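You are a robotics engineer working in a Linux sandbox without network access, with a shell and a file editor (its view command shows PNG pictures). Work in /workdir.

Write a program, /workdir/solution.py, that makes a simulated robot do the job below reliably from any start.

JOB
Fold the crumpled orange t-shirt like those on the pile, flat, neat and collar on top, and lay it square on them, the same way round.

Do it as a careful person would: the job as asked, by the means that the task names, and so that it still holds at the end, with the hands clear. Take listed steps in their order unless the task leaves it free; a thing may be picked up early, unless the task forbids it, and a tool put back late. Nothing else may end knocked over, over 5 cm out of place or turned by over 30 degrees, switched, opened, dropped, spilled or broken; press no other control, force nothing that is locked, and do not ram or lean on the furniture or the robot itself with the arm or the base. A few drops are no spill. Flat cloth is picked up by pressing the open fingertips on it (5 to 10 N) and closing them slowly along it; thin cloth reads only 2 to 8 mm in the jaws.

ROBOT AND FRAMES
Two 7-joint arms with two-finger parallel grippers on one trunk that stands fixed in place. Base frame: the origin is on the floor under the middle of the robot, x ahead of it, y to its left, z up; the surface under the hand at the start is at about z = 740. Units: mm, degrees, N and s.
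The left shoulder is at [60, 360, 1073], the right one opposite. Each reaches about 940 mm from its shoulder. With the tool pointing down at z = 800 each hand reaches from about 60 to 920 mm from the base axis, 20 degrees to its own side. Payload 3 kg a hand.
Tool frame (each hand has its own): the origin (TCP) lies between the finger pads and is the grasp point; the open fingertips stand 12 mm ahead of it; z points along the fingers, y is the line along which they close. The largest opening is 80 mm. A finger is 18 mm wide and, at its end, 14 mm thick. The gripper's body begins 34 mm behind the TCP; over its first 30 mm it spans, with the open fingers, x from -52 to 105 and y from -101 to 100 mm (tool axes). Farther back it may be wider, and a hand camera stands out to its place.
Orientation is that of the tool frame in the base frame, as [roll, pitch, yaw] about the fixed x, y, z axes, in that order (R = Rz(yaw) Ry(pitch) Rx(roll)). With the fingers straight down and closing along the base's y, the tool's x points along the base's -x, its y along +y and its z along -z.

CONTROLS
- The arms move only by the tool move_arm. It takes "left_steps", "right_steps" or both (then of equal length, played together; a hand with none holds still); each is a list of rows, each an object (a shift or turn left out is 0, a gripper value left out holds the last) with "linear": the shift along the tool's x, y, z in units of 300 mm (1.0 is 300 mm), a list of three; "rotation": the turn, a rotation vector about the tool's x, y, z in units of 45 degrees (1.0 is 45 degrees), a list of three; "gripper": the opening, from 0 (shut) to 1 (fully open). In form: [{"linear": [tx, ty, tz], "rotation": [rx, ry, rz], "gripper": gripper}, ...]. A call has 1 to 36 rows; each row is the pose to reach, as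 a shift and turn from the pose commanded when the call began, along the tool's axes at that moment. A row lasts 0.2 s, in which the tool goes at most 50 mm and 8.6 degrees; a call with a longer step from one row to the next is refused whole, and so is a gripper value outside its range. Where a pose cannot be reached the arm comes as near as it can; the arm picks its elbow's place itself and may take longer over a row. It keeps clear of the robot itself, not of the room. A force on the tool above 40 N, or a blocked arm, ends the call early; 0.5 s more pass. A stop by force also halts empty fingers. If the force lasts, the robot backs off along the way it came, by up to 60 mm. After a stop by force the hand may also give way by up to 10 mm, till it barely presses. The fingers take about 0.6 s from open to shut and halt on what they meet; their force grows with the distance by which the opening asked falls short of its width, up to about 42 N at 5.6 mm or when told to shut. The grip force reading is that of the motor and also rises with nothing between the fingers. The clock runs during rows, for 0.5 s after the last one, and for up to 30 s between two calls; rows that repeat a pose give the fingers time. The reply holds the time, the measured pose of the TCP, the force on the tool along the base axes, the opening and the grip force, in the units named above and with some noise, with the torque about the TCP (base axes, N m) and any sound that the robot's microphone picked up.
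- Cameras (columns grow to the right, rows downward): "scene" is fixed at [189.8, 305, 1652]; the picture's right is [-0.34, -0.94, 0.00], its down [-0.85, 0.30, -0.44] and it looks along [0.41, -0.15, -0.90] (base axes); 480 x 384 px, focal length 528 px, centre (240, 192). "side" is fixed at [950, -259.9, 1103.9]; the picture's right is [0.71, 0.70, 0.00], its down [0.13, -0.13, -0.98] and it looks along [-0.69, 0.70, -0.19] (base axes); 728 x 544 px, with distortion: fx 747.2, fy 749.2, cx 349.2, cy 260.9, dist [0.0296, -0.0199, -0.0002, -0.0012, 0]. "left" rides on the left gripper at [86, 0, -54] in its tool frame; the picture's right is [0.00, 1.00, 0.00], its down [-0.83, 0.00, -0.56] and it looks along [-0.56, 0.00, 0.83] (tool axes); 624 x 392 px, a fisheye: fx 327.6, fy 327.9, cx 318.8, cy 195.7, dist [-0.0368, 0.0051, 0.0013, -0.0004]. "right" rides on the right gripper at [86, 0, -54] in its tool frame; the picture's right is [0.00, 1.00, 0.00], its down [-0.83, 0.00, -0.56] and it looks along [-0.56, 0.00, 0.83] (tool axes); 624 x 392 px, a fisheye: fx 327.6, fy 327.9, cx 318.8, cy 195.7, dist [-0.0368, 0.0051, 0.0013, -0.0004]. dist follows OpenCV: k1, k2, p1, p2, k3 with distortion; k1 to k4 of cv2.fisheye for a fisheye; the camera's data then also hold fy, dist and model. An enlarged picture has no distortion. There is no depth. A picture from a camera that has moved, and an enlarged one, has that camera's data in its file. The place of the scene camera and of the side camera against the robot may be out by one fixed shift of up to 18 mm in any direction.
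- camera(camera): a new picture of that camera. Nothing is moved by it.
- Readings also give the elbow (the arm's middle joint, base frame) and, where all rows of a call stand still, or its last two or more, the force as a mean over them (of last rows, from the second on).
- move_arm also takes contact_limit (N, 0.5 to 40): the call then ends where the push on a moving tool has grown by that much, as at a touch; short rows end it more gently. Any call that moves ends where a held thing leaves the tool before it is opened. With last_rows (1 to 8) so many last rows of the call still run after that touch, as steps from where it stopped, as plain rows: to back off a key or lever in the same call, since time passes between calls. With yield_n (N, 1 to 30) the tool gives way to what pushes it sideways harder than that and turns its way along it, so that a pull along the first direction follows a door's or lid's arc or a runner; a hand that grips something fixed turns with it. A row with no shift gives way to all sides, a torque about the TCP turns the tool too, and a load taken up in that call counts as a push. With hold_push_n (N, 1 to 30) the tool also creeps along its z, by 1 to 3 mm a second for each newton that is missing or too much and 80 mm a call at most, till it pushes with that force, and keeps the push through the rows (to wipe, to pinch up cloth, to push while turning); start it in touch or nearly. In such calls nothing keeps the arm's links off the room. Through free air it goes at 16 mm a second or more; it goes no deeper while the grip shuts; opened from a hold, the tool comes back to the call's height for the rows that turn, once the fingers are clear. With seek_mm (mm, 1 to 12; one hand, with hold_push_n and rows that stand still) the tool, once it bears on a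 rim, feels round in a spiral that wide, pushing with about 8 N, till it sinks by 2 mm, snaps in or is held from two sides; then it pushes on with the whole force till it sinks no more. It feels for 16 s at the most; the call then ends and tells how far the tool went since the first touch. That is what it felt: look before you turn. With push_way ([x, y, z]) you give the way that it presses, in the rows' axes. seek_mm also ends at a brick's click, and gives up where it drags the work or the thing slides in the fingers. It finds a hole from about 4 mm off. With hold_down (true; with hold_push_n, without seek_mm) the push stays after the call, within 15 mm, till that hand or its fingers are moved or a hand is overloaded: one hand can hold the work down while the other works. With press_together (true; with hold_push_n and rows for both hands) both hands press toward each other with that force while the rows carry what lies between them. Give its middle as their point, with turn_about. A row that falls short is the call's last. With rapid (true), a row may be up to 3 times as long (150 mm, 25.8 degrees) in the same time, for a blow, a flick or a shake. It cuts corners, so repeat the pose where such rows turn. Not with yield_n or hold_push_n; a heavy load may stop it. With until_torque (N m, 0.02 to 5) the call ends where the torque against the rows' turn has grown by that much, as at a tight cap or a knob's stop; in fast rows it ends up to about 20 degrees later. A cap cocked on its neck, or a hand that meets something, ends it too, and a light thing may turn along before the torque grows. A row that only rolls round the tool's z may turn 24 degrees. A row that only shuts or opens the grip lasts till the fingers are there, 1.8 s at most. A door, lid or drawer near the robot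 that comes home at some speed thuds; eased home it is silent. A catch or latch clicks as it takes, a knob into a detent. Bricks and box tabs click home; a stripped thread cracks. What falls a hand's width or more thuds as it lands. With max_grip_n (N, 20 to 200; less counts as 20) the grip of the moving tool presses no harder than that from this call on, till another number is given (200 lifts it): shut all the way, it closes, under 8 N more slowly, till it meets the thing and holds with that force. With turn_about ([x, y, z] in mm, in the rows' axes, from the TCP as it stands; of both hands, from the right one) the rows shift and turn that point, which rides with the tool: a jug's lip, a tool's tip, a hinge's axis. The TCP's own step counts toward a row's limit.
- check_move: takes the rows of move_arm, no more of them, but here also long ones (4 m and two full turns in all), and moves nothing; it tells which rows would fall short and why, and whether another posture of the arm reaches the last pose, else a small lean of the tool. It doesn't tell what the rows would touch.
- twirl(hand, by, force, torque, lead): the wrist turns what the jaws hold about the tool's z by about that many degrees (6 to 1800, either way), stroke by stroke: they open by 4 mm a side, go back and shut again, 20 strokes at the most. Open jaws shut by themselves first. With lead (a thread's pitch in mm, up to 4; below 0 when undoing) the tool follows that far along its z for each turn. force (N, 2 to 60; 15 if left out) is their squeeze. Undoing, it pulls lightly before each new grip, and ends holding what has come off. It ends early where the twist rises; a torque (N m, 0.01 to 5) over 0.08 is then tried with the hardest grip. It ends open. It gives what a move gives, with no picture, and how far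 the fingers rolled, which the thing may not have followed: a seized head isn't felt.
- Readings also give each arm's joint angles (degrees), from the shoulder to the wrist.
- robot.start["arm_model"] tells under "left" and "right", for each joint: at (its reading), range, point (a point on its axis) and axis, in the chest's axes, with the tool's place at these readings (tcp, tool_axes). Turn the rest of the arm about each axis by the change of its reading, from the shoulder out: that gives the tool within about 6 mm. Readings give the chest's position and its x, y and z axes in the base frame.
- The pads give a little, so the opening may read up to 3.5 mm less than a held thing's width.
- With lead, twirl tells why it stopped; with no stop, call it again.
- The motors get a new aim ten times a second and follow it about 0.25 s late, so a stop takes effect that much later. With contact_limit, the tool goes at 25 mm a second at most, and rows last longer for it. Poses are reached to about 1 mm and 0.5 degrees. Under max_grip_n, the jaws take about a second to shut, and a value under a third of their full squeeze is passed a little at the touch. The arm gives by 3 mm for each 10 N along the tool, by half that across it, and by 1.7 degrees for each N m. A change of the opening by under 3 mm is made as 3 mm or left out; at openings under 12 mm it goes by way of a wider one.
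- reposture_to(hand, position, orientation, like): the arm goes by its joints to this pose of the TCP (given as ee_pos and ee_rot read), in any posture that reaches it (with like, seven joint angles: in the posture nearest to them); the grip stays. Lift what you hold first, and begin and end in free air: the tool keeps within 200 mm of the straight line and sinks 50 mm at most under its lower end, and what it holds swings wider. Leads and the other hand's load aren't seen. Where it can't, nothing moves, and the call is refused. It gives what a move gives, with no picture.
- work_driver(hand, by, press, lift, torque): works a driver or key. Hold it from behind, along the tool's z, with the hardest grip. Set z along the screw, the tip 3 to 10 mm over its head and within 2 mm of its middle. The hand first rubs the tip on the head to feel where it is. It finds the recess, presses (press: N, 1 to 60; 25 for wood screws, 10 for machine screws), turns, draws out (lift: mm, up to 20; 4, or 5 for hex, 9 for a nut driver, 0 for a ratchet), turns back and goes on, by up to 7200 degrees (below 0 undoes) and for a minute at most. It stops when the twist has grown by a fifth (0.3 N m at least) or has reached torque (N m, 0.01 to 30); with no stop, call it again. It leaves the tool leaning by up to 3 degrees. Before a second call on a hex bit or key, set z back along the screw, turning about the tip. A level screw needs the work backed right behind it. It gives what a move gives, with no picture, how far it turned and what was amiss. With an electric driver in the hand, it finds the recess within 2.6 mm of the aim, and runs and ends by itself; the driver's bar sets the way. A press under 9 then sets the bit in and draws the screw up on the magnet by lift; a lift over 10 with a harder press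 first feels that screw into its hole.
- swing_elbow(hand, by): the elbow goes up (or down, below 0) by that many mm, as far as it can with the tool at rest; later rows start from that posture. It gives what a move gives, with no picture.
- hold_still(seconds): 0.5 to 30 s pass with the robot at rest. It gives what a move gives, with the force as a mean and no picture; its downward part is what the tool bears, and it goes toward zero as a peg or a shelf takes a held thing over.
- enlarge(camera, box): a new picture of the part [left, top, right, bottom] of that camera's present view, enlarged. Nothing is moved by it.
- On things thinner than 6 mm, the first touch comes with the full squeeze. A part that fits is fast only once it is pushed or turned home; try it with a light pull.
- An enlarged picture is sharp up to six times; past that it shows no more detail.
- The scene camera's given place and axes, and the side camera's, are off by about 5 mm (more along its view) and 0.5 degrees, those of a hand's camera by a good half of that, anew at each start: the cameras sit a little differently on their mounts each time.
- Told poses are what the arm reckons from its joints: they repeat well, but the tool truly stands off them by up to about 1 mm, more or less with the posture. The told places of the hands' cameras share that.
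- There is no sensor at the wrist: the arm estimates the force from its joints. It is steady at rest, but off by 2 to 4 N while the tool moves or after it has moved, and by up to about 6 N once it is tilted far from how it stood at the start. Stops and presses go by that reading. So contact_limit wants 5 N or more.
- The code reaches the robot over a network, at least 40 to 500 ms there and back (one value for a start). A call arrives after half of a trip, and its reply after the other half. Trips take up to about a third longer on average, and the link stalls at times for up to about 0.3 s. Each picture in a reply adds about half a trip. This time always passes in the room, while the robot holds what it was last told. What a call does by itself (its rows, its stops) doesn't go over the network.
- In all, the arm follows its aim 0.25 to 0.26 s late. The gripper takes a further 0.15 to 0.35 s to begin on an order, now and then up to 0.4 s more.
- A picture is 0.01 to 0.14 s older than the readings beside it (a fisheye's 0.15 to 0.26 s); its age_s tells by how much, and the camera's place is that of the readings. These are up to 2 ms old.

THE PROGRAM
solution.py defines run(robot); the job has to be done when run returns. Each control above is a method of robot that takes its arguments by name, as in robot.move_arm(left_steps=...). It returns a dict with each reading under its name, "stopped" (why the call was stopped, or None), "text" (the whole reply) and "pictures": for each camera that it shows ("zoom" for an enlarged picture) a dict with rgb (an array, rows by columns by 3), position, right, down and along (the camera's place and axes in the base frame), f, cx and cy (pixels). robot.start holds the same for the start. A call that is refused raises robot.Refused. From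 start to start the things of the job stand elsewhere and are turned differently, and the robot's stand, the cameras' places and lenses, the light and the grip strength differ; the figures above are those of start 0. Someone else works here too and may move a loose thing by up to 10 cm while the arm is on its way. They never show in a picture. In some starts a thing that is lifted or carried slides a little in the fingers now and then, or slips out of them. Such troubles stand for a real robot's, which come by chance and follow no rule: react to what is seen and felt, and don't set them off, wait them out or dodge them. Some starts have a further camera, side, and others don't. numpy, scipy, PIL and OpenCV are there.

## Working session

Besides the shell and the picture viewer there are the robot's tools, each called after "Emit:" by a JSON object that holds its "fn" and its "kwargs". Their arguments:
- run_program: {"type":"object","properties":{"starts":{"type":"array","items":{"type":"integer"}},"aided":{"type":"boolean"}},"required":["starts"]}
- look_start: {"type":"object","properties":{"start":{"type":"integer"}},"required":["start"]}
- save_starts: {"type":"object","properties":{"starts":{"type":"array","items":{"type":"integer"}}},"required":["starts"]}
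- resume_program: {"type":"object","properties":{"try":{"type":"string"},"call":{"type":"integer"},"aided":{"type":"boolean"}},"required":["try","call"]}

Start 0 reads:
time: 0.0
left_ee_pos: [450.3, 507.4, 1035.1]
left_ee_rot: [-179.8, -0.3, -179.6]
left_contact_force: [0.0, 0.0, 0.0]
left_moment: [0.0, 0.0, 0.0]
left_opening: 80.1
left_gripper_force: 0.1
left_joint angles: [-21.9, -19.9, 1.2, 145.4, 0.6, 54.9, -20.8]
left_elbow: [32.9, 347.0, 1398.0]
right_ee_pos: [570.5, 20.5, 1107.1]
right_ee_rot: [-179.9, 0.0, -180.0]
right_contact_force: [0.0, 0.0, 0.0]
right_moment: [0.0, 0.0, 0.0]
right_opening: 80.1
right_gripper_force: 0.1
right_joint angles: [32.4, 14.5, 4.9, 94.1, -1.4, 71.5, 37.5]
right_elbow: [189.9, -269.0, 1357.9]
chest position: [0.2, 0.1, 1073.1]
chest axes: [[1.0, -0.0002, 0.0], [0.0002, 1.0, 0.0], [0.0, 0.0, 1.0]]
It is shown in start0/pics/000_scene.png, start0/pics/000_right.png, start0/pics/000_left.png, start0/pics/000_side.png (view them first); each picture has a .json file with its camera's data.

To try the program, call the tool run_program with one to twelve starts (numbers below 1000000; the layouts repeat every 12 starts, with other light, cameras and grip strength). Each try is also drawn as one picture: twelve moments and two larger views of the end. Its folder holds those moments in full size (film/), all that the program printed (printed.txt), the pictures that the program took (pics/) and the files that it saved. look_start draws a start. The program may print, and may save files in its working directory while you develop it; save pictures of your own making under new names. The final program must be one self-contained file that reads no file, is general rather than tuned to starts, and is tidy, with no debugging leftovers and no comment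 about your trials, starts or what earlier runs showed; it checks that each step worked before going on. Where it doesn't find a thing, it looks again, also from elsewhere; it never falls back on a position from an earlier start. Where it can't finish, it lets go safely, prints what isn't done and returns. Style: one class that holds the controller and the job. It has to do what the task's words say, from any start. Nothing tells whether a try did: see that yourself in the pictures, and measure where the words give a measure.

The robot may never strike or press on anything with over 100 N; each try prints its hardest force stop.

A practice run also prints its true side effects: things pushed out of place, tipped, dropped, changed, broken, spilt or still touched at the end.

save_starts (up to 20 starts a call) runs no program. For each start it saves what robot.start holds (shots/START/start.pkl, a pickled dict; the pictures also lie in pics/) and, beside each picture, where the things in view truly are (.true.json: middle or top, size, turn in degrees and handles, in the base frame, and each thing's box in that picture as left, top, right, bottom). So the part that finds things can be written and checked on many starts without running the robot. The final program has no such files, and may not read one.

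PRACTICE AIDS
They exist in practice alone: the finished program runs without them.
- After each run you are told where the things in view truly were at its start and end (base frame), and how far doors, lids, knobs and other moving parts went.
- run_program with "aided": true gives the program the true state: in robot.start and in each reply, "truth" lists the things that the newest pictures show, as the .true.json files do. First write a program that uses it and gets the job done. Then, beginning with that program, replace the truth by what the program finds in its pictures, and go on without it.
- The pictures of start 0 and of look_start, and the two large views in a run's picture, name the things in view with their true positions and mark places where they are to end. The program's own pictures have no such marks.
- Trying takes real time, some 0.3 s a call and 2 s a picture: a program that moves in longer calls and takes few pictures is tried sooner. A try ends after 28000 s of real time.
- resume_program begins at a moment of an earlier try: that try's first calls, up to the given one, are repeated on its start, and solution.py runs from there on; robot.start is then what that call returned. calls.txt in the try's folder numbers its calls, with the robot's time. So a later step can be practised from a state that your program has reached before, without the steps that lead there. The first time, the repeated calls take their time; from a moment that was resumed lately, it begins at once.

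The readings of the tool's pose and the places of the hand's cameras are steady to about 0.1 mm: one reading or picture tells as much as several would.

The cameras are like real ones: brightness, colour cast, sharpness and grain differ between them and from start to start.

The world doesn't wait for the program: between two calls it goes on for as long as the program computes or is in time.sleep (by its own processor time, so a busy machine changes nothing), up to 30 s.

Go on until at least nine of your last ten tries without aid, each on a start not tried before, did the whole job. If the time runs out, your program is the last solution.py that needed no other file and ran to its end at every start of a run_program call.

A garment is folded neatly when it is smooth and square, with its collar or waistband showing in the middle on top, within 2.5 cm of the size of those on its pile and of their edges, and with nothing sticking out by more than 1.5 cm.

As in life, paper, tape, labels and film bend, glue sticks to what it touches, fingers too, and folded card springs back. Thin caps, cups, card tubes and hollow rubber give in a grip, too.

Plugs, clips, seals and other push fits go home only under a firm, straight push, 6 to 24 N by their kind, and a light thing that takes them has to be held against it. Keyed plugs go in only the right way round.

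```bash
cd /workdir; ls -laR . | head -50; cat start0/pics/*.json; nproc; free -g; python3 -c "import sys, numpy, scipy, cv2; print(sys.version, numpy.__version__, scipy.__version__, cv2.__version__)"
```

```text
.:
total 16
drwxr-xr-x  4 agent agent 4096 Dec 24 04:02 .
drwxr-xr-x 22 root  root  4096 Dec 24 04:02 ..
drwxr-xr-x  2 agent agent 4096 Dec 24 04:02 pics
drwxr-xr-x  3 agent agent 4096 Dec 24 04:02 start0

./pics:
total 8
drwxr-xr-x 2 agent agent 4096 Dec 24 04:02 .
drwxr-xr-x 4 agent agent 4096 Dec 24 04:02 ..

./start0:
total 12
drwxr-xr-x 3 agent agent 4096 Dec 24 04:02 .
drwxr-xr-x 4 agent agent 4096 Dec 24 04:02 ..
drwxr-xr-x 2 agent agent 4096 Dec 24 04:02 pics

./start0/pics:
total 1412
drwxr-xr-x 2 agent agent   4096 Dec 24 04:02 .
drwxr-xr-x 3 agent agent   4096 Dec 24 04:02 ..
-rw-r--r-- 1 agent agent    270 Jan  1  1970 000_left.json
-rw-r--r-- 1 agent agent 293861 Jan  1  1970 000_left.png
-rw-r--r-- 1 agent agent    271 Jan  1  1970 000_right.json
-rw-r--r-- 1 agent agent 304420 Jan  1  1970 000_right.png
-rw-r--r-- 1 agent agent    196 Jan  1  1970 000_scene.json
-rw-r--r-- 1 agent agent 234389 Jan  1  1970 000_scene.png
-rw-r--r-- 1 agent agent    275 Jan  1  1970 000_side.json
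-rw-r--r-- 1 agent agent 581244 Jan  1  1970 000_side.png
{"position": [364.9, 507.2, 1089.5], "right": [-0.0079, 1.0, -0.0044], "down": [0.8299, 0.009, 0.5579], "along": [0.5579, 0.0008, -0.8299], "f": 327.6, "cx": 318.8, "cy": 195.7, "fy": 327.9, "dist": [-0.0368, 0.0051, 0.0013, -0.0004], "model": "fisheye", "age_s": 0.197}{"position": [484.0, 21.3, 1160.2], "right": [-0.0014, 1.0, -0.0018], "down": [0.8267, 0.0022, 0.5625], "along": [0.5625, -0.0006, -0.8268], "f": 327.6, "cx": 318.8, "cy": 195.7, "fy": 327.9, "dist": [-0.0368, 0.0051, 0.0013, -0.0004], "model": "fisheye", "age_s": 0.262}{"position": [189.8, 305.0, 1652.0], "right": [-0.3368, -0.9416, 0.0], "down": [-0.8462, 0.3026, -0.4387], "along": [0.4131, -0.1477, -0.8986], "f": 527.5, "cx": 240.0, "cy": 192.0, "age_s": 0.11}{"position": [950.0, -259.9, 1103.9], "right": [0.714, 0.7001, 0.0], "down": [0.1307, -0.1333, -0.9824], "along": [-0.6878, 0.7015, -0.1866], "f": 747.2, "cx": 349.2, "cy": 260.9, "fy": 749.2, "dist": [0.0296, -0.0199, -0.0002, -0.0012, 0], "model": "radial", "age_s": 0.087}2
               total        used        free      shared  buff/cache   available
Mem:               3           0           3           0           0           3
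Swap:              0           0           0
3.13.15 (main, Aug  5 2026, 12:25:43) [GCC 15.3.0] 2.3.5 1.16.1 4.12.0
```

View /workdir/start0/pics/000_scene.png

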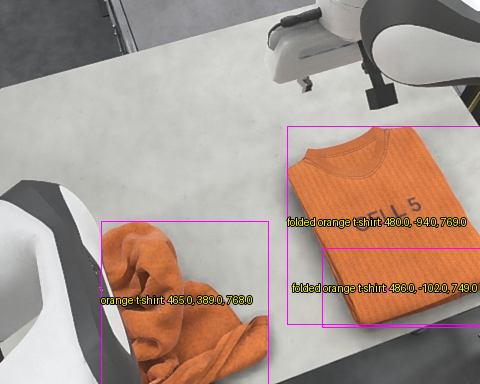

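View /workdir/start0/pics/000_right.png

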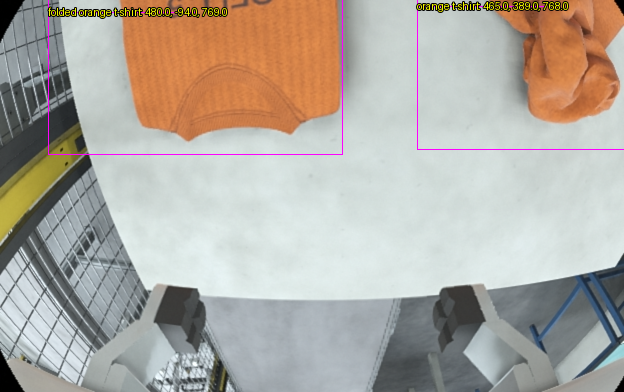

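View /workdir/start0/pics/000_left.png

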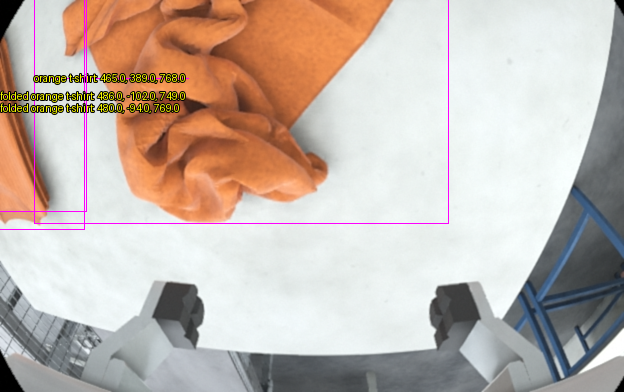

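View /workdir/start0/pics/000_side.png

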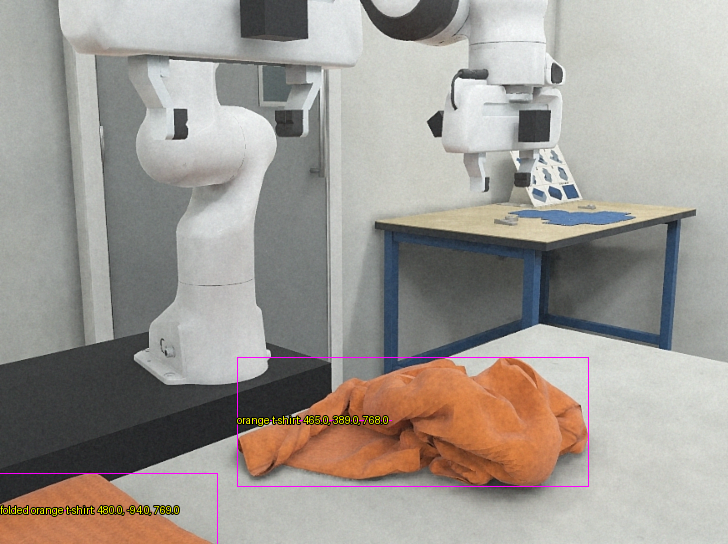

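Emit:
{"fn": "save_starts", "kwargs": {"starts": [0,1,2,3,4,5,6,7,8,9,10,11,12,13,14,15,16,17,18,19]}}

```text
shots/0: start.pkl, pics/000_scene.true.json, pics/000_right.true.json, pics/000_left.true.json, pics/000_side.true.json
shots/1: start.pkl, pics/000_scene.true.json, pics/000_right.true.json, pics/000_left.true.json, pics/000_side.true.json
shots/2: start.pkl, pics/000_scene.true.json, pics/000_right.true.json, pics/000_left.true.json, pics/000_side.true.json
shots/3: start.pkl, pics/000_scene.true.json, pics/000_right.true.json, pics/000_left.true.json, pics/000_side.true.json
shots/4: start.pkl, pics/000_scene.true.json, pics/000_right.true.json, pics/000_left.true.json, pics/000_side.true.json
shots/5: start.pkl, pics/000_scene.true.json, pics/000_right.true.json, pics/000_left.true.json, pics/000_side.true.json
shots/6: start.pkl, pics/000_scene.true.json, pics/000_right.true.json, pics/000_left.true.json, pics/000_side.true.json
shots/7: start.pkl, pics/000_scene.true.json, pics/000_right.true.json, pics/000_left.true.json, pics/000_side.true.json
shots/8: start.pkl, pics/000_scene.true.json, pics/000_right.true.json, pics/000_left.true.json, pics/000_side.true.json
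shots/9: start.pkl, pics/000_scene.true.json, pics/000_right.true.json, pics/000_left.true.json, pics/000_side.true.json
shots/10: start.pkl, pics/000_scene.true.json, pics/000_right.true.json, pics/000_left.true.json, pics/000_side.true.json
shots/11: start.pkl, pics/000_scene.true.json, pics/000_right.true.json, pics/000_left.true.json, pics/000_side.true.json
shots/12: start.pkl, pics/000_scene.true.json, pics/000_right.true.json, pics/000_left.true.json, pics/000_side.true.json
shots/13: start.pkl, pics/000_scene.true.json, pics/000_right.true.json, pics/000_left.true.json, pics/000_side.true.json
shots/14: start.pkl, pics/000_scene.true.json, pics/000_right.true.json, pics/000_left.true.json, pics/000_side.true.json
shots/15: start.pkl, pics/000_scene.true.json, pics/000_right.true.json, pics/000_left.true.json, pics/000_side.true.json
shots/16: start.pkl, pics/000_scene.true.json, pics/000_right.true.json, pics/000_left.true.json, pics/000_side.true.json
shots/17: start.pkl, pics/000_scene.true.json, pics/000_right.true.json, pics/000_left.true.json, pics/000_side.true.json
shots/18: start.pkl, pics/000_scene.true.json, pics/000_right.true.json, pics/000_left.true.json, pics/000_side.true.json
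shots/19: start.pkl, pics/000_scene.true.json, pics/000_right.true.json, pics/000_left.true.json, pics/000_side.true.json
```

```bash
cd /workdir; ls shots/0 shots/0/pics; cat shots/0/pics/000_scene.true.json; echo; python3 -c "
import pickle, numpy as np
d=pickle.load(open('shots/0/start.pkl','rb'))
for k,v in d.items():
    if k=='pictures':
        for c,p in v.items(): print(c,{a:(b if a!='rgb' else b.shape) for a,b in p.items()})
    else: print(k,':',v)
"
for i in $(seq 0 19); do echo == $i; cat shots/$i/pics/000_scene.true.json; echo; done
```

```text
shots/0:
pics
start.pkl

shots/0/pics:
000_left.json
000_left.png
000_left.true.json
000_right.json
000_right.png
000_right.true.json
000_scene.json
000_scene.png
000_scene.true.json
000_side.json
000_side.png
000_side.true.json
{"time_s": 0.0, "things": [{"name": "orange t-shirt", "centre": [465.0, 389.0, 768.0], "corners": [[597.0, 320.0, 782.0], [566.0, 516.0, 749.0], [296.0, 610.0, 742.0], [317.0, 200.0, 752.0]], "top_z": 848.0, "own_corners": [[378.0, 175.0, 745.0], [296.0, 610.0, 742.0], [575.0, 418.0, 745.0], [549.0, 347.0, 741.0]], "lies_open": 0.27, "neck": [528.0, 412.0, 779.0], "box": [101, 221, 268, 384]}, {"name": "folded orange t-shirt", "centre": [480.0, -94.0, 769.0], "size": [286.0, 372.0, 20.0], "yaw": -89.0, "tilt": 0, "foot_top_z": [760.0, 779.0], "box": [287, 126, 480, 324]}, {"name": "folded orange t-shirt", "centre": [486.0, -102.0, 749.0], "size": [286.0, 372.0, 20.0], "yaw": -91.0, "tilt": 0, "foot_top_z": [736.0, 762.0], "box": [322, 248, 480, 327]}]}
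stopped : None
text : time: 0.0
left_ee_pos: [450.3, 507.4, 1035.1]
left_ee_rot: [-179.8, -0.3, -179.6]
left_contact_force: [0.0, 0.0, 0.0]
left_moment: [0.0, 0.0, 0.0]
left_opening: 80.1
left_gripper_force: 0.1
left_joint angles: [-21.9, -19.9, 1.2, 145.4, 0.6, 54.9, -20.8]
left_elbow: [32.9, 347.0, 1398.0]
right_ee_pos: [570.5, 20.5, 1107.1]
right_ee_rot: [-179.9, 0.0, -180.0]
right_contact_force: [0.0, 0.0, 0.0]
right_moment: [0.0, 0.0, 0.0]
right_opening: 80.1
right_gripper_force: 0.1
right_joint angles: [32.4, 14.5, 4.9, 94.1, -1.4, 71.5, 37.5]
right_elbow: [189.9, -269.0, 1357.9]
chest position: [0.2, 0.1, 1073.1]
chest axes: [[1.0, -0.0002, 0.0], [0.0002, 1.0, 0.0], [0.0, 0.0, 1.0]]
time : 0.0
left_ee_pos : [450.3, 507.4, 1035.1]
left_ee_rot : [-179.8, -0.3, -179.6]
left_contact_force : [0.0, 0.0, 0.0]
left_moment : [0.0, 0.0, 0.0]
left_opening : 80.1
left_gripper_force : 0.1
left_joint angles : [-21.9, -19.9, 1.2, 145.4, 0.6, 54.9, -20.8]
left_elbow : [32.9, 347.0, 1398.0]
right_ee_pos : [570.5, 20.5, 1107.1]
right_ee_rot : [-179.9, 0.0, -180.0]
right_contact_force : [0.0, 0.0, 0.0]
right_moment : [0.0, 0.0, 0.0]
right_opening : 80.1
right_gripper_force : 0.1
right_joint angles : [32.4, 14.5, 4.9, 94.1, -1.4, 71.5, 37.5]
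right_elbow : [189.9, -269.0, 1357.9]
chest position : [0.2, 0.1, 1073.1]
chest axes : [[1.0, -0.0002, 0.0], [0.0002, 1.0, 0.0], [0.0, 0.0, 1.0]]
scene {'position': array([ 189.8,  305. , 1652. ]), 'right': array([-0.3368, -0.9416,  0.    ]), 'down': array([-0.8462,  0.3026, -0.4387]), 'along': array([ 0.4131, -0.1477, -0.8986]), 'f': 527.5, 'cx': 240.0, 'cy': 192.0, 'age_s': 0.11, 'rgb': (384, 480, 3)}
right {'position': array([ 484. ,   21.3, 1160.2]), 'right': array([-0.0014,  1.    , -0.0018]), 'down': array([0.8267, 0.0022, 0.5625]), 'along': array([ 5.625e-01, -6.000e-04, -8.268e-01]), 'f': 327.6, 'cx': 318.8, 'cy': 195.7, 'fy': 327.9, 'dist': array([-0.0368,  0.0051,  0.0013, -0.0004]), 'model': 'fisheye', 'age_s': 0.262, 'rgb': (392, 624, 3)}
left {'position': array([ 364.9,  507.2, 1089.5]), 'right': array([-0.0079,  1.    , -0.0044]), 'down': array([0.8299, 0.009 , 0.5579]), 'along': array([ 5.579e-01,  8.000e-04, -8.299e-01]), 'f': 327.6, 'cx': 318.8, 'cy': 195.7, 'fy': 327.9, 'dist': array([-0.0368,  0.0051,  0.0013, -0.0004]), 'model': 'fisheye', 'age_s': 0.197, 'rgb': (392, 624, 3)}
side {'position': array([ 950. , -259.9, 1103.9]), 'right': array([0.714 , 0.7001, 0.    ]), 'down': array([ 0.1307, -0.1333, -0.9824]), 'along': array([-0.6878,  0.7015, -0.1866]), 'f': 747.2, 'cx': 349.2, 'cy': 260.9, 'fy': 749.2, 'dist': array([ 0.0296, -0.0199, -0.0002, -0.0012,  0.    ]), 'model': 'radial', 'age_s': 0.087, 'rgb': (544, 728, 3)}
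arm_model : {'left': {'at': [-21.95, -19.91, 1.17, 145.37, 0.63, 54.91, -20.81], 'range': [[-164.0, 164.0], [-99.0, 99.0], [-164.0, 164.0], [6.0, 174.0], [-164.0, 164.0], [-33.0, 179.0], [-209.0, 119.0]], 'point': [[60.0, 360.0, 0.0], [60.0, 360.0, 0.0], [-39.8, 319.8, 297.1], [32.8, 347.2, 325.2], [369.4, 476.5, 169.6], [369.4, 476.5, 169.6], [450.9, 507.9, 62.0]], 'axis': [[0.0, 0.0, -1.0], [-0.3737, 0.9275, 0.0], [0.3158, 0.1273, -0.9403], [-0.3558, 0.9345, 0.007], [-0.7597, -0.2936, 0.5802], [-0.3618, 0.9323, -0.002], [0.0055, 0.0042, 1.0]], 'slides': [False, False, False, False, False, False, False], 'tcp': [450.3, 507.5, -38.0], 'tool_axes': [[-1.0, -0.0069, 0.0055], [-0.0069, 1.0, -0.0042], [-0.0055, -0.0042, -1.0]]}, 'right': {'at': [32.4, 14.53, 4.88, 94.12, -1.37, 71.45, 37.53], 'range': [[-164.0, 164.0], [-99.0, 99.0], [-164.0, 164.0], [6.0, 174.0], [-164.0, 164.0], [-33.0, 179.0], [-209.0, 119.0]], 'point': [[60.0, -360.0, 0.0], [60.0, -360.0, 0.0], [126.9, -317.5, 305.9], [190.3, -269.0, 285.3], [500.9, -32.7, 241.0], [500.9, -32.7, 241.0], [570.7, 20.8, 134.0]], 'axis': [[0.0, 0.0, 1.0], [-0.5359, 0.8443, 0.0], [0.2118, 0.1344, 0.968], [-0.6034, 0.7972, 0.0213], [0.7516, 0.5774, -0.3188], [-0.6096, 0.7927, -0.0013], [0.0001, -0.0015, -1.0]], 'slides': [False, False, False, False, False, False, False], 'tcp': [570.7, 20.7, 34.0], 'tool_axes': [[-1.0, -0.0005, -0.0001], [-0.0005, 1.0, -0.0015], [0.0001, -0.0015, -1.0]]}}
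== 0
{"time_s": 0.0, "things": [{"name": "orange t-shirt", "centre": [465.0, 389.0, 768.0], "corners": [[597.0, 320.0, 782.0], [566.0, 516.0, 749.0], [296.0, 610.0, 742.0], [317.0, 200.0, 752.0]], "top_z": 848.0, "own_corners": [[378.0, 175.0, 745.0], [296.0, 610.0, 742.0], [575.0, 418.0, 745.0], [549.0, 347.0, 741.0]], "lies_open": 0.27, "neck": [528.0, 412.0, 779.0], "box": [101, 221, 268, 384]}, {"name": "folded orange t-shirt", "centre": [480.0, -94.0, 769.0], "size": [286.0, 372.0, 20.0], "yaw": -89.0, "tilt": 0, "foot_top_z": [760.0, 779.0], "box": [287, 126, 480, 324]}, {"name": "folded orange t-shirt", "centre": [486.0, -102.0, 749.0], "size": [286.0, 372.0, 20.0], "yaw": -91.0, "tilt": 0, "foot_top_z": [736.0, 762.0], "box": [322, 248, 480, 327]}]}
== 1
{"time_s": 0.0, "things": [{"name": "orange t-shirt", "centre": [540.0, -131.0, 768.0], "corners": [[685.0, -177.0, 779.0], [633.0, 3.0, 749.0], [355.0, 77.0, 742.0], [407.0, -330.0, 752.0]], "top_z": 848.0, "own_corners": [[470.0, -351.0, 745.0], [355.0, 77.0, 742.0], [649.0, -94.0, 745.0], [627.0, -167.0, 741.0]], "lies_open": 0.27, "neck": [602.0, -103.0, 779.0], "box": [144, 166, 394, 376]}, {"name": "folded orange t-shirt", "centre": [530.0, -544.0, 769.0], "size": [286.0, 372.0, 20.0], "yaw": -89.0, "tilt": 0, "foot_top_z": [760.0, 779.0]}, {"name": "folded orange t-shirt", "centre": [536.0, -552.0, 749.0], "size": [286.0, 372.0, 20.0], "yaw": -91.0, "tilt": 0, "foot_top_z": [736.0, 762.0]}]}
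== 2
{"time_s": 0.0, "things": [{"name": "orange t-shirt", "centre": [577.0, 43.0, 768.0], "corners": [[707.0, -36.0, 779.0], [699.0, 152.0, 749.0], [447.0, 289.0, 742.0], [401.0, -119.0, 752.0]], "top_z": 848.0, "own_corners": [[457.0, -154.0, 745.0], [447.0, 289.0, 742.0], [691.0, 54.0, 745.0], [653.0, -12.0, 741.0]], "lies_open": 0.27, "neck": [643.0, 56.0, 779.0], "box": [69, 100, 320, 283]}, {"name": "folded orange t-shirt", "centre": [530.0, -444.0, 769.0], "size": [286.0, 372.0, 20.0], "yaw": -89.0, "tilt": 0, "foot_top_z": [760.0, 779.0], "box": [378, 86, 480, 269]}, {"name": "folded orange t-shirt", "centre": [536.0, -452.0, 749.0], "size": [286.0, 372.0, 20.0], "yaw": -91.0, "tilt": 0, "foot_top_z": [736.0, 762.0], "box": [395, 167, 480, 271]}]}
== 3
{"time_s": 0.0, "things": [{"name": "orange t-shirt", "centre": [669.0, 113.0, 768.0], "corners": [[804.0, 51.0, 782.0], [764.0, 245.0, 749.0], [490.0, 326.0, 742.0], [530.0, -82.0, 752.0]], "top_z": 848.0, "own_corners": [[592.0, -105.0, 745.0], [490.0, 326.0, 742.0], [778.0, 147.0, 745.0], [755.0, 75.0, 741.0]], "lies_open": 0.27, "neck": [730.0, 139.0, 779.0], "box": [148, 158, 395, 384]}, {"name": "folded orange t-shirt", "centre": [630.0, -344.0, 769.0], "size": [286.0, 372.0, 20.0], "yaw": -89.0, "tilt": 0, "foot_top_z": [760.0, 779.0], "box": [0, 309, 100, 384]}, {"name": "folded orange t-shirt", "centre": [636.0, -352.0, 749.0], "size": [286.0, 372.0, 20.0], "yaw": -91.0, "tilt": 0, "foot_top_z": [736.0, 762.0], "box": [57, 307, 90, 364]}]}
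== 4
{"time_s": 0.0, "things": [{"name": "orange t-shirt", "centre": [631.0, 66.0, 768.0], "corners": [[759.0, -8.0, 782.0], [738.0, 189.0, 749.0], [473.0, 295.0, 742.0], [474.0, -115.0, 752.0]], "top_z": 848.0, "own_corners": [[534.0, -143.0, 745.0], [473.0, 295.0, 742.0], [742.0, 90.0, 745.0], [713.0, 20.0, 741.0]], "lies_open": 0.27, "neck": [694.0, 87.0, 779.0], "box": [98, 82, 322, 292]}, {"name": "folded orange t-shirt", "centre": [630.0, -394.0, 769.0], "size": [286.0, 372.0, 20.0], "yaw": -89.0, "tilt": 0, "foot_top_z": [760.0, 779.0], "box": [366, 188, 480, 369]}, {"name": "folded orange t-shirt", "centre": [636.0, -402.0, 749.0], "size": [286.0, 372.0, 20.0], "yaw": -91.0, "tilt": 0, "foot_top_z": [736.0, 762.0], "box": [363, 281, 396, 372]}]}
== 5
{"time_s": 0.0, "things": [{"name": "orange t-shirt", "centre": [676.0, -54.0, 768.0], "corners": [[802.0, 48.0, 750.0], [540.0, 191.0, 742.0], [501.0, -217.0, 752.0], [796.0, -142.0, 785.0]], "top_z": 851.0, "own_corners": [[558.0, -252.0, 745.0], [540.0, 191.0, 742.0], [790.0, -42.0, 745.0], [753.0, -109.0, 741.0]], "lies_open": 0.27, "neck": [741.0, -41.0, 780.0], "box": [106, 167, 352, 384]}, {"name": "folded orange t-shirt", "centre": [630.0, -494.0, 769.0], "size": [286.0, 372.0, 20.0], "yaw": -89.0, "tilt": 0, "foot_top_z": [760.0, 779.0], "box": [0, 65, 108, 259]}, {"name": "folded orange t-shirt", "centre": [636.0, -502.0, 749.0], "size": [286.0, 372.0, 20.0], "yaw": -91.0, "tilt": 0, "foot_top_z": [736.0, 762.0], "box": [47, 99, 111, 203]}]}
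== 6
{"time_s": 0.0, "things": [{"name": "orange t-shirt", "centre": [645.0, -80.0, 768.0], "corners": [[777.0, -156.0, 779.0], [764.0, 32.0, 749.0], [509.0, 162.0, 742.0], [473.0, -246.0, 752.0]], "top_z": 848.0, "own_corners": [[530.0, -280.0, 745.0], [509.0, 162.0, 742.0], [759.0, -66.0, 745.0], [723.0, -133.0, 741.0]], "lies_open": 0.26, "neck": [711.0, -66.0, 779.0], "box": [184, 199, 440, 384]}, {"name": "folded orange t-shirt", "centre": [630.0, -494.0, 769.0], "size": [286.0, 372.0, 20.0], "yaw": -89.0, "tilt": 0, "foot_top_z": [760.0, 779.0], "box": [0, 142, 148, 368]}, {"name": "folded orange t-shirt", "centre": [636.0, -502.0, 749.0], "size": [286.0, 372.0, 20.0], "yaw": -91.0, "tilt": 0, "foot_top_z": [736.0, 762.0], "box": [19, 143, 150, 365]}]}
== 7
{"time_s": 0.0, "things": [{"name": "orange t-shirt", "centre": [528.0, 51.0, 768.0], "corners": [[675.0, 26.0, 782.0], [586.0, 203.0, 749.0], [301.0, 210.0, 742.0], [446.0, -174.0, 752.0]], "top_z": 848.0, "own_corners": [[512.0, -179.0, 745.0], [301.0, 210.0, 742.0], [625.0, 113.0, 745.0], [621.0, 37.0, 741.0]], "lies_open": 0.27, "neck": [581.0, 93.0, 779.0], "box": [93, 210, 289, 384]}, {"name": "folded orange t-shirt", "centre": [480.0, -394.0, 769.0], "size": [286.0, 372.0, 20.0], "yaw": -89.0, "tilt": 0, "foot_top_z": [760.0, 779.0], "box": [251, 66, 464, 244]}, {"name": "folded orange t-shirt", "centre": [486.0, -402.0, 749.0], "size": [286.0, 372.0, 20.0], "yaw": -91.0, "tilt": 0, "foot_top_z": [736.0, 762.0], "box": [283, 158, 464, 249]}]}
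== 8
{"time_s": 0.0, "things": [{"name": "orange t-shirt", "centre": [671.0, 204.0, 768.0], "corners": [[813.0, 149.0, 779.0], [772.0, 332.0, 749.0], [500.0, 423.0, 742.0], [526.0, 14.0, 752.0]], "top_z": 848.0, "own_corners": [[588.0, -11.0, 745.0], [500.0, 423.0, 742.0], [782.0, 234.0, 745.0], [756.0, 163.0, 741.0]], "lies_open": 0.26, "neck": [734.0, 228.0, 779.0], "box": [81, 193, 313, 384]}, {"name": "folded orange t-shirt", "centre": [630.0, -244.0, 769.0], "size": [286.0, 372.0, 20.0], "yaw": -89.0, "tilt": 0, "foot_top_z": [760.0, 779.0], "box": [0, 243, 27, 384]}, {"name": "folded orange t-shirt", "centre": [636.0, -252.0, 749.0], "size": [286.0, 372.0, 20.0], "yaw": -91.0, "tilt": 0, "foot_top_z": [736.0, 762.0], "box": [6, 245, 24, 356]}]}
== 9
{"time_s": 0.0, "things": [{"name": "orange t-shirt", "centre": [533.0, 46.0, 768.0], "corners": [[679.0, 14.0, 782.0], [599.0, 195.0, 749.0], [314.0, 216.0, 742.0], [439.0, -174.0, 752.0]], "top_z": 849.0, "own_corners": [[505.0, -183.0, 745.0], [314.0, 216.0, 742.0], [633.0, 102.0, 745.0], [626.0, 27.0, 741.0]], "lies_open": 0.27, "neck": [588.0, 85.0, 779.0], "box": [133, 137, 388, 330]}, {"name": "folded orange t-shirt", "centre": [480.0, -394.0, 769.0], "size": [286.0, 372.0, 20.0], "yaw": -89.0, "tilt": 0, "foot_top_z": [760.0, 779.0], "box": [402, 328, 451, 384]}, {"name": "folded orange t-shirt", "centre": [486.0, -402.0, 749.0], "size": [286.0, 372.0, 20.0], "yaw": -91.0, "tilt": 0, "foot_top_z": [736.0, 762.0]}]}
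== 10
{"time_s": 0.0, "things": [{"name": "orange t-shirt", "centre": [478.0, 388.0, 768.0], "corners": [[620.0, 337.0, 779.0], [574.0, 519.0, 749.0], [300.0, 601.0, 742.0], [338.0, 193.0, 752.0]], "top_z": 849.0, "own_corners": [[401.0, 171.0, 745.0], [300.0, 601.0, 742.0], [587.0, 422.0, 745.0], [563.0, 350.0, 741.0]], "lies_open": 0.26, "neck": [539.0, 414.0, 779.0], "box": [94, 76, 302, 271]}, {"name": "folded orange t-shirt", "centre": [480.0, -94.0, 769.0], "size": [286.0, 372.0, 20.0], "yaw": -89.0, "tilt": 0, "foot_top_z": [760.0, 779.0], "box": [370, 127, 480, 349]}, {"name": "folded orange t-shirt", "centre": [486.0, -102.0, 749.0], "size": [286.0, 372.0, 20.0], "yaw": -91.0, "tilt": 0, "foot_top_z": [736.0, 762.0], "box": [366, 238, 460, 353]}]}
== 11
{"time_s": 0.0, "things": [{"name": "orange t-shirt", "centre": [540.0, -172.0, 768.0], "corners": [[676.0, -238.0, 779.0], [651.0, -52.0, 749.0], [388.0, 61.0, 742.0], [380.0, -349.0, 752.0]], "top_z": 848.0, "own_corners": [[439.0, -379.0, 745.0], [388.0, 61.0, 742.0], [653.0, -150.0, 745.0], [621.0, -219.0, 741.0]], "lies_open": 0.26, "neck": [605.0, -153.0, 779.0], "box": [101, 174, 354, 383]}, {"name": "folded orange t-shirt", "centre": [530.0, -644.0, 769.0], "size": [286.0, 372.0, 20.0], "yaw": -89.0, "tilt": 0, "foot_top_z": [760.0, 779.0]}, {"name": "folded orange t-shirt", "centre": [536.0, -652.0, 749.0], "size": [286.0, 372.0, 20.0], "yaw": -91.0, "tilt": 0, "foot_top_z": [736.0, 762.0]}]}
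== 12
{"time_s": 0.0, "things": [{"name": "orange t-shirt", "centre": [465.0, 389.0, 768.0], "corners": [[597.0, 320.0, 782.0], [566.0, 516.0, 749.0], [296.0, 610.0, 742.0], [317.0, 200.0, 752.0]], "top_z": 848.0, "own_corners": [[378.0, 175.0, 745.0], [296.0, 610.0, 742.0], [575.0, 418.0, 745.0], [549.0, 347.0, 741.0]], "lies_open": 0.27, "neck": [528.0, 412.0, 779.0], "box": [86, 91, 303, 319]}, {"name": "folded orange t-shirt", "centre": [480.0, -94.0, 769.0], "size": [286.0, 372.0, 20.0], "yaw": -89.0, "tilt": 0, "foot_top_z": [760.0, 779.0], "box": [326, 269, 477, 384]}, {"name": "folded orange t-shirt", "centre": [486.0, -102.0, 749.0], "size": [286.0, 372.0, 20.0], "yaw": -91.0, "tilt": 0, "foot_top_z": [736.0, 762.0], "box": [323, 358, 346, 384]}]}
== 13
{"time_s": 0.0, "things": [{"name": "orange t-shirt", "centre": [540.0, -131.0, 768.0], "corners": [[685.0, -177.0, 779.0], [633.0, 3.0, 749.0], [355.0, 77.0, 742.0], [407.0, -330.0, 752.0]], "top_z": 848.0, "own_corners": [[470.0, -351.0, 745.0], [355.0, 77.0, 742.0], [649.0, -94.0, 745.0], [627.0, -167.0, 741.0]], "lies_open": 0.27, "neck": [602.0, -103.0, 779.0], "box": [96, 164, 319, 382]}, {"name": "folded orange t-shirt", "centre": [530.0, -544.0, 769.0], "size": [286.0, 372.0, 20.0], "yaw": -89.0, "tilt": 0, "foot_top_z": [760.0, 779.0], "box": [0, 213, 73, 384]}, {"name": "folded orange t-shirt", "centre": [536.0, -552.0, 749.0], "size": [286.0, 372.0, 20.0], "yaw": -91.0, "tilt": 0, "foot_top_z": [736.0, 762.0], "box": [44, 215, 62, 312]}]}
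== 14
{"time_s": 0.0, "things": [{"name": "orange t-shirt", "centre": [577.0, 43.0, 768.0], "corners": [[707.0, -36.0, 779.0], [699.0, 152.0, 749.0], [447.0, 289.0, 742.0], [401.0, -119.0, 752.0]], "top_z": 848.0, "own_corners": [[457.0, -154.0, 745.0], [447.0, 289.0, 742.0], [691.0, 54.0, 745.0], [653.0, -12.0, 741.0]], "lies_open": 0.27, "neck": [643.0, 55.0, 779.0], "box": [156, 174, 397, 384]}, {"name": "folded orange t-shirt", "centre": [530.0, -444.0, 769.0], "size": [286.0, 372.0, 20.0], "yaw": -89.0, "tilt": 0, "foot_top_z": [760.0, 779.0], "box": [0, 263, 84, 384]}, {"name": "folded orange t-shirt", "centre": [536.0, -452.0, 749.0], "size": [286.0, 372.0, 20.0], "yaw": -91.0, "tilt": 0, "foot_top_z": [736.0, 762.0], "box": [36, 265, 72, 352]}]}
== 15
{"time_s": 0.0, "things": [{"name": "orange t-shirt", "centre": [668.0, 113.0, 768.0], "corners": [[804.0, 51.0, 782.0], [764.0, 245.0, 749.0], [490.0, 326.0, 742.0], [530.0, -82.0, 752.0]], "top_z": 848.0, "own_corners": [[592.0, -105.0, 745.0], [490.0, 326.0, 742.0], [777.0, 147.0, 745.0], [755.0, 75.0, 741.0]], "lies_open": 0.27, "neck": [730.0, 139.0, 779.0], "box": [150, 143, 410, 384]}, {"name": "folded orange t-shirt", "centre": [630.0, -344.0, 769.0], "size": [286.0, 372.0, 20.0], "yaw": -89.0, "tilt": 0, "foot_top_z": [760.0, 779.0], "box": [0, 311, 97, 384]}, {"name": "folded orange t-shirt", "centre": [636.0, -352.0, 749.0], "size": [286.0, 372.0, 20.0], "yaw": -91.0, "tilt": 0, "foot_top_z": [736.0, 762.0], "box": [51, 313, 90, 371]}]}
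== 16
{"time_s": 0.0, "things": [{"name": "orange t-shirt", "centre": [631.0, 66.0, 768.0], "corners": [[759.0, -8.0, 782.0], [738.0, 189.0, 749.0], [473.0, 295.0, 742.0], [474.0, -115.0, 752.0]], "top_z": 848.0, "own_corners": [[534.0, -143.0, 745.0], [473.0, 295.0, 742.0], [742.0, 90.0, 745.0], [713.0, 20.0, 741.0]], "lies_open": 0.27, "neck": [694.0, 87.0, 779.0], "box": [116, 121, 345, 337]}, {"name": "folded orange t-shirt", "centre": [630.0, -394.0, 769.0], "size": [286.0, 372.0, 20.0], "yaw": -89.0, "tilt": 0, "foot_top_z": [760.0, 779.0], "box": [460, 333, 480, 384]}, {"name": "folded orange t-shirt", "centre": [636.0, -402.0, 749.0], "size": [286.0, 372.0, 20.0], "yaw": -91.0, "tilt": 0, "foot_top_z": [736.0, 762.0]}]}
== 17
{"time_s": 0.0, "things": [{"name": "orange t-shirt", "centre": [676.0, -54.0, 768.0], "corners": [[802.0, 48.0, 750.0], [540.0, 191.0, 742.0], [501.0, -217.0, 752.0], [796.0, -142.0, 785.0]], "top_z": 851.0, "own_corners": [[558.0, -252.0, 745.0], [540.0, 191.0, 742.0], [790.0, -42.0, 745.0], [753.0, -109.0, 741.0]], "lies_open": 0.27, "neck": [741.0, -41.0, 780.0], "box": [140, 161, 385, 384]}, {"name": "folded orange t-shirt", "centre": [630.0, -494.0, 769.0], "size": [286.0, 372.0, 20.0], "yaw": -89.0, "tilt": 0, "foot_top_z": [760.0, 779.0], "box": [16, 343, 93, 384]}, {"name": "folded orange t-shirt", "centre": [636.0, -502.0, 749.0], "size": [286.0, 372.0, 20.0], "yaw": -91.0, "tilt": 0, "foot_top_z": [736.0, 762.0], "box": [77, 343, 93, 374]}]}
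== 18
{"time_s": 0.0, "things": [{"name": "orange t-shirt", "centre": [645.0, -80.0, 768.0], "corners": [[777.0, -156.0, 779.0], [764.0, 32.0, 749.0], [509.0, 162.0, 742.0], [473.0, -246.0, 752.0]], "top_z": 848.0, "own_corners": [[530.0, -280.0, 745.0], [509.0, 162.0, 742.0], [759.0, -66.0, 745.0], [723.0, -133.0, 741.0]], "lies_open": 0.26, "neck": [711.0, -66.0, 779.0], "box": [91, 165, 319, 384]}, {"name": "folded orange t-shirt", "centre": [630.0, -494.0, 769.0], "size": [286.0, 372.0, 20.0], "yaw": -89.0, "tilt": 0, "foot_top_z": [760.0, 779.0], "box": [248, 49, 469, 218]}, {"name": "folded orange t-shirt", "centre": [636.0, -502.0, 749.0], "size": [286.0, 372.0, 20.0], "yaw": -91.0, "tilt": 0, "foot_top_z": [736.0, 762.0], "box": [272, 135, 469, 223]}]}
== 19
{"time_s": 0.0, "things": [{"name": "orange t-shirt", "centre": [528.0, 51.0, 768.0], "corners": [[675.0, 26.0, 782.0], [586.0, 203.0, 749.0], [301.0, 210.0, 742.0], [446.0, -174.0, 752.0]], "top_z": 848.0, "own_corners": [[512.0, -179.0, 745.0], [301.0, 210.0, 742.0], [625.0, 113.0, 745.0], [621.0, 37.0, 741.0]], "lies_open": 0.27, "neck": [581.0, 93.0, 779.0], "box": [124, 141, 361, 384]}, {"name": "folded orange t-shirt", "centre": [480.0, -394.0, 769.0], "size": [286.0, 372.0, 20.0], "yaw": -89.0, "tilt": 0, "foot_top_z": [760.0, 779.0], "box": [50, 298, 74, 318]}, {"name": "folded orange t-shirt", "centre": [486.0, -402.0, 749.0], "size": [286.0, 372.0, 20.0], "yaw": -91.0, "tilt": 0, "foot_top_z": [736.0, 762.0]}]}
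```

```bash
cd /workdir; mkdir -p tmp; cat > tmp/mont.py <<'E'
import pickle, numpy as np, cv2
for cam,sz in (('scene',(480,384)),('side',(480,360)),('left',(480,302)),('right',(480,302))):
    ims=[]
    for i in range(12):
        d=pickle.load(open(f'shots/{i}/start.pkl','rb'))
        p=d['pictures'].get(cam)
        im=cv2.resize(p['rgb'][:,:,::-1],sz) if p else np.zeros((sz[1],sz[0],3),np.uint8)
        im=im.copy(); cv2.putText(im,str(i),(5,25),0,0.9,(0,0,255),2)
        ims.append(im)
    cv2.imwrite(f'tmp/m_{cam}.png',np.vstack([np.hstack(ims[r*4:r*4+4]) for r in range(3)]))
for i in range(20):
    d=pickle.load(open(f'shots/{i}/start.pkl','rb'))
    print(i,d['left_ee_pos'],d['right_ee_pos'],d['chest position'],[ (c,p['position'],p['along'],p['f'],p['rgb'].shape[:2],p.get('model')) for c,p in d['pictures'].items() if c!='right'])
E
python3 tmp/mont.py
```

```text
0 [450.3, 507.4, 1035.1] [570.5, 20.5, 1107.1] [0.2, 0.1, 1073.1] [('scene', array([ 189.8,  305. , 1652. ]), array([ 0.4131, -0.1477, -0.8986]), 527.5, (384, 480), None), ('left', array([ 364.9,  507.2, 1089.5]), array([ 5.579e-01,  8.000e-04, -8.299e-01]), 327.6, (392, 624), 'fisheye'), ('side', array([ 950. , -259.9, 1103.9]), array([-0.6878,  0.7015, -0.1866]), 747.2, (544, 728), 'radial')]
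1 [571.6, 159.2, 1096.1] [536.4, -342.0, 1053.2] [0.0, -0.1, 1073.0] [('scene', array([ 279.4, -148.9, 1673. ]), array([ 0.2967,  0.174 , -0.939 ]), 527.5, (384, 480), None), ('left', array([ 486. ,  159.4, 1150. ]), array([ 0.5628,  0.0016, -0.8266]), 327.6, (392, 624), 'fisheye'), ('side', array([ 181.3,  602.4, 1059.4]), array([ 0.4369, -0.8891, -0.1361]), 747.2, (544, 728), 'radial')]
2 [654.7, 198.4, 1053.5] [549.5, -291.4, 1064.8] [0.1, -0.1, 1073.1] [('scene', array([ 238.5,   26.8, 1648.8]), array([ 0.3167, -0.0476, -0.9473]), 527.5, (384, 480), None), ('left', array([ 569.2,  198.2, 1107.6]), array([ 5.631e-01,  4.000e-04, -8.265e-01]), 327.6, (392, 624), 'fisheye'), ('side', array([  35.8, -602.8, 1178.7]), array([ 0.6421,  0.7192, -0.2655]), 747.2, (544, 728), 'radial')]
3 [443.3, 288.9, 1003.6] [562.3, -218.4, 1066.6] [-0.0, -0.0, 1072.9] [('scene', array([ 749.1,  -46.3, 1616.7]), array([-0.3213,  0.2108, -0.9232]), 527.5, (384, 480), None), ('left', array([ 356.5,  288.8, 1057.6]), array([ 5.620e-01, -4.000e-04, -8.272e-01]), 327.6, (392, 624), 'fisheye'), ('side', array([ 195.3, -539.4, 1195.6]), array([ 0.5136,  0.8062, -0.2938]), 747.2, (544, 728), 'radial')]
4 [612.2, 337.3, 1098.1] [583.7, -256.2, 1071.1] [0.0, -0.1, 1072.9] [('scene', array([ 425. ,  -43.8, 1704.7]), array([ 0.167 ,  0.1006, -0.9808]), 527.5, (384, 480), None), ('left', array([ 525.8,  336.5, 1152.3]), array([ 0.5628,  0.0012, -0.8266]), 327.6, (392, 624), 'fisheye'), ('side', array([1205.9, -190. , 1238.3]), array([-0.8698,  0.2866, -0.4018]), 691.0, (544, 728), 'radial')]
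5 [654.9, 134.9, 1000.9] [530.4, -359.7, 1084.5] [0.0, -0.1, 1073.1] [('scene', array([ 634.1,   -5.1, 1641.8]), array([-0.1543, -0.091 , -0.9838]), 527.5, (384, 480), None), ('left', array([ 569. ,  134.3, 1054.9]), array([ 5.625e-01,  4.000e-04, -8.268e-01]), 327.6, (392, 624), 'fisheye'), ('side', array([1027. , -597.3, 1123.1]), array([-0.6927,  0.6744, -0.2554]), 747.2, (544, 728), 'radial')]
6 [580.0, 237.1, 1058.7] [466.1, -320.2, 1032.2] [-0.2, 0.0, 1073.0] [('scene', array([ 822.7,  -96.6, 1614.4]), array([-0.3955, -0.0936, -0.9137]), 527.5, (384, 480), None), ('left', array([ 494.3,  237.4, 1112.8]), array([ 5.621e-01, -4.000e-04, -8.271e-01]), 327.6, (392, 624), 'fisheye'), ('side', array([1116.4,  318.8, 1198.5]), array([-0.8294, -0.4215, -0.3667]), 747.2, (544, 728), 'radial')]
7 [484.5, 231.6, 1036.1] [641.1, -229.7, 1073.9] [0.1, 0.0, 1073.2] [('scene', array([ 231.3,  169.4, 1648.5]), array([ 0.3272, -0.3399, -0.8817]), 524.9, (384, 480), None), ('left', array([ 398.4,  231.8, 1090.1]), array([ 5.631e-01,  5.000e-04, -8.264e-01]), 327.6, (392, 624), 'fisheye'), ('side', array([1165.5, -125.9, 1148. ]), array([-0.9503,  0.1389, -0.2787]), 747.2, (544, 728), 'radial')]
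8 [500.4, 449.4, 1083.5] [555.8, -112.3, 1004.2] [0.1, 0.1, 1072.9] [('scene', array([ 797.5,  203.6, 1639.9]), array([-0.3414,  0.093 , -0.9353]), 527.5, (384, 480), None), ('left', array([ 413.1,  448.8, 1137. ]), array([ 5.623e-01,  1.000e-04, -8.270e-01]), 327.6, (392, 624), 'fisheye'), ('side', array([1101.1, -240.5, 1206.5]), array([-0.7878,  0.4904, -0.3727]), 747.2, (544, 728), 'radial')]
9 [527.5, 195.3, 1099.8] [526.8, -210.5, 1004.2] [0.1, -0.1, 1073.0] [('scene', array([ 203.2,  -99.7, 1630.9]), array([ 0.3395,  0.2351, -0.9107]), 527.5, (384, 480), None), ('left', array([ 440.9,  194.9, 1153.9]), array([ 5.609e-01,  3.000e-04, -8.279e-01]), 327.6, (392, 624), 'fisheye'), ('side', array([ 133.5,  627.7, 1159. ]), array([ 0.4325, -0.8567, -0.2809]), 747.2, (544, 728), 'radial')]
10 [331.6, 500.3, 1099.5] [405.7, 62.7, 1100.6] [-0.0, -0.0, 1073.0] [('scene', array([ 298.8,  242.2, 1640.9]), array([ 0.1766,  0.0531, -0.9829]), 527.5, (384, 480), None), ('left', array([ 245.5,  499.4, 1153.5]), array([ 0.5632,  0.0016, -0.8264]), 327.6, (392, 624), 'fisheye'), ('side', array([1091.2,  333.2, 1089. ]), array([-0.9738, -0.0776, -0.2138]), 747.2, (544, 728), 'radial')]
11 [644.4, 40.7, 1012.9] [425.1, -483.8, 1066.7] [0.0, -0.2, 1073.0] [('scene', array([ 198.1, -272.2, 1630. ]), array([ 0.4293,  0.1794, -0.8852]), 527.5, (384, 480), None), ('left', array([ 557.8,   41.4, 1067.1]), array([ 5.624e-01, -1.000e-04, -8.268e-01]), 327.6, (392, 624), 'fisheye'), ('side', array([1144.8, -546.1, 1048.3]), array([-0.8816,  0.4523, -0.1347]), 726.8, (544, 728), 'radial')]
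12 [424.4, 466.1, 1009.5] [484.8, 25.1, 1052.7] [-0.1, 0.0, 1072.9] [('scene', array([ 277.5,  145.9, 1612.4]), array([ 0.2075,  0.2075, -0.956 ]), 527.5, (384, 480), None), ('left', array([ 337.7,  466.3, 1063.5]), array([ 5.616e-01,  5.000e-04, -8.273e-01]), 327.6, (392, 624), 'fisheye'), ('side', array([1416.8,  296.2, 1157.2]), array([-0.9753, -0.0561, -0.2134]), 747.2, (544, 728), 'radial')]
13 [683.5, 133.9, 1071.8] [501.0, -312.9, 1097.3] [0.0, 0.2, 1073.0] [('scene', array([ 547.9, -122.7, 1687.2]), array([-0.1786,  0.0339, -0.9833]), 527.5, (384, 480), None), ('left', array([ 596.4,  134. , 1125.7]), array([ 0.5628,  0.0017, -0.8266]), 327.6, (392, 624), 'fisheye'), ('side', array([1174.8, -322.2, 1151.8]), array([-0.8911,  0.3546, -0.2832]), 747.2, (544, 728), 'radial')]
14 [509.2, 178.3, 1016.0] [515.2, -259.1, 1030.9] [0.0, 0.2, 1073.3] [('scene', array([ 612.8,  -87.8, 1595.1]), array([-0.2795,  0.1316, -0.9511]), 527.5, (384, 480), None), ('left', array([ 423.2,  178.8, 1070.1]), array([ 0.5612, -0.0011, -0.8277]), 327.6, (392, 624), 'fisheye'), ('side', array([1424. ,  -38. , 1222.5]), array([-0.9542, -0.0037, -0.2991]), 747.2, (544, 728), 'radial')]
15 [601.6, 312.6, 1056.1] [533.6, -115.3, 1070.4] [-0.0, -0.2, 1072.9] [('scene', array([ 730. ,  -75.6, 1569.9]), array([-0.3058,  0.2248, -0.9252]), 527.5, (384, 480), None), ('left', array([ 514.8,  312.6, 1110. ]), array([ 0.5656, -0.002 , -0.8246]), 327.6, (392, 624), 'fisheye'), ('side', array([1142.6,  228. , 1213. ]), array([-0.8813, -0.1662, -0.4424]), 747.2, (544, 728), 'radial')]
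16 [591.3, 341.5, 1025.5] [598.6, -228.3, 1054.0] [0.0, 0.1, 1072.8] [('scene', array([ 323. , -143.4, 1627.4]), array([ 0.3288,  0.2641, -0.9067]), 527.5, (384, 480), None), ('left', array([ 504.9,  340.9, 1079.2]), array([ 5.639e-01,  5.000e-04, -8.259e-01]), 327.6, (392, 624), 'fisheye'), ('side', array([1124.2,  487.9, 1047.4]), array([-0.8128, -0.5637, -0.147 ]), 747.2, (544, 728), 'radial')]
17 [602.0, 118.7, 1008.2] [628.8, -294.0, 1013.2] [0.0, 0.1, 1072.9] [('scene', array([ 613.2, -101.6, 1604. ]), array([-0.1427,  0.078 , -0.9867]), 527.5, (384, 480), None), ('left', array([ 515.8,  118. , 1062.1]), array([ 0.5638,  0.0013, -0.8259]), 327.6, (392, 624), 'fisheye'), ('side', array([ 178. , -605.8, 1158.3]), array([ 0.5988,  0.754 , -0.2699]), 747.2, (544, 728), 'radial')]
18 [623.7, 129.3, 1046.4] [571.4, -334.2, 1097.5] [-0.0, -0.1, 1073.0] [('scene', array([ 321. ,   69. , 1599.9]), array([ 0.3423, -0.3113, -0.8865]), 527.5, (384, 480), None), ('left', array([ 537.8,  129.9, 1100.6]), array([ 5.638e-01, -8.000e-04, -8.259e-01]), 327.6, (392, 624), 'fisheye'), ('side', array([  93.7, -583.6, 1230.2]), array([ 0.6772,  0.6487, -0.3472]), 747.2, (544, 728), 'radial')]
19 [572.0, 249.1, 1084.7] [527.5, -150.1, 1035.9] [0.0, 0.1, 1073.0] [('scene', array([ 4.6720e+02, -5.0000e-01,  1.6599e+03]), array([-0.1387,  0.0347, -0.9897]), 527.5, (384, 480), None), ('left', array([ 485.3,  249.5, 1139. ]), array([ 0.5614, -0.    , -0.8275]), 327.6, (392, 624), 'fisheye'), ('side', array([1072.3,  159.8, 1213. ]), array([-0.9019, -0.1542, -0.4036]), 747.2, (544, 728), 'radial')]
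```

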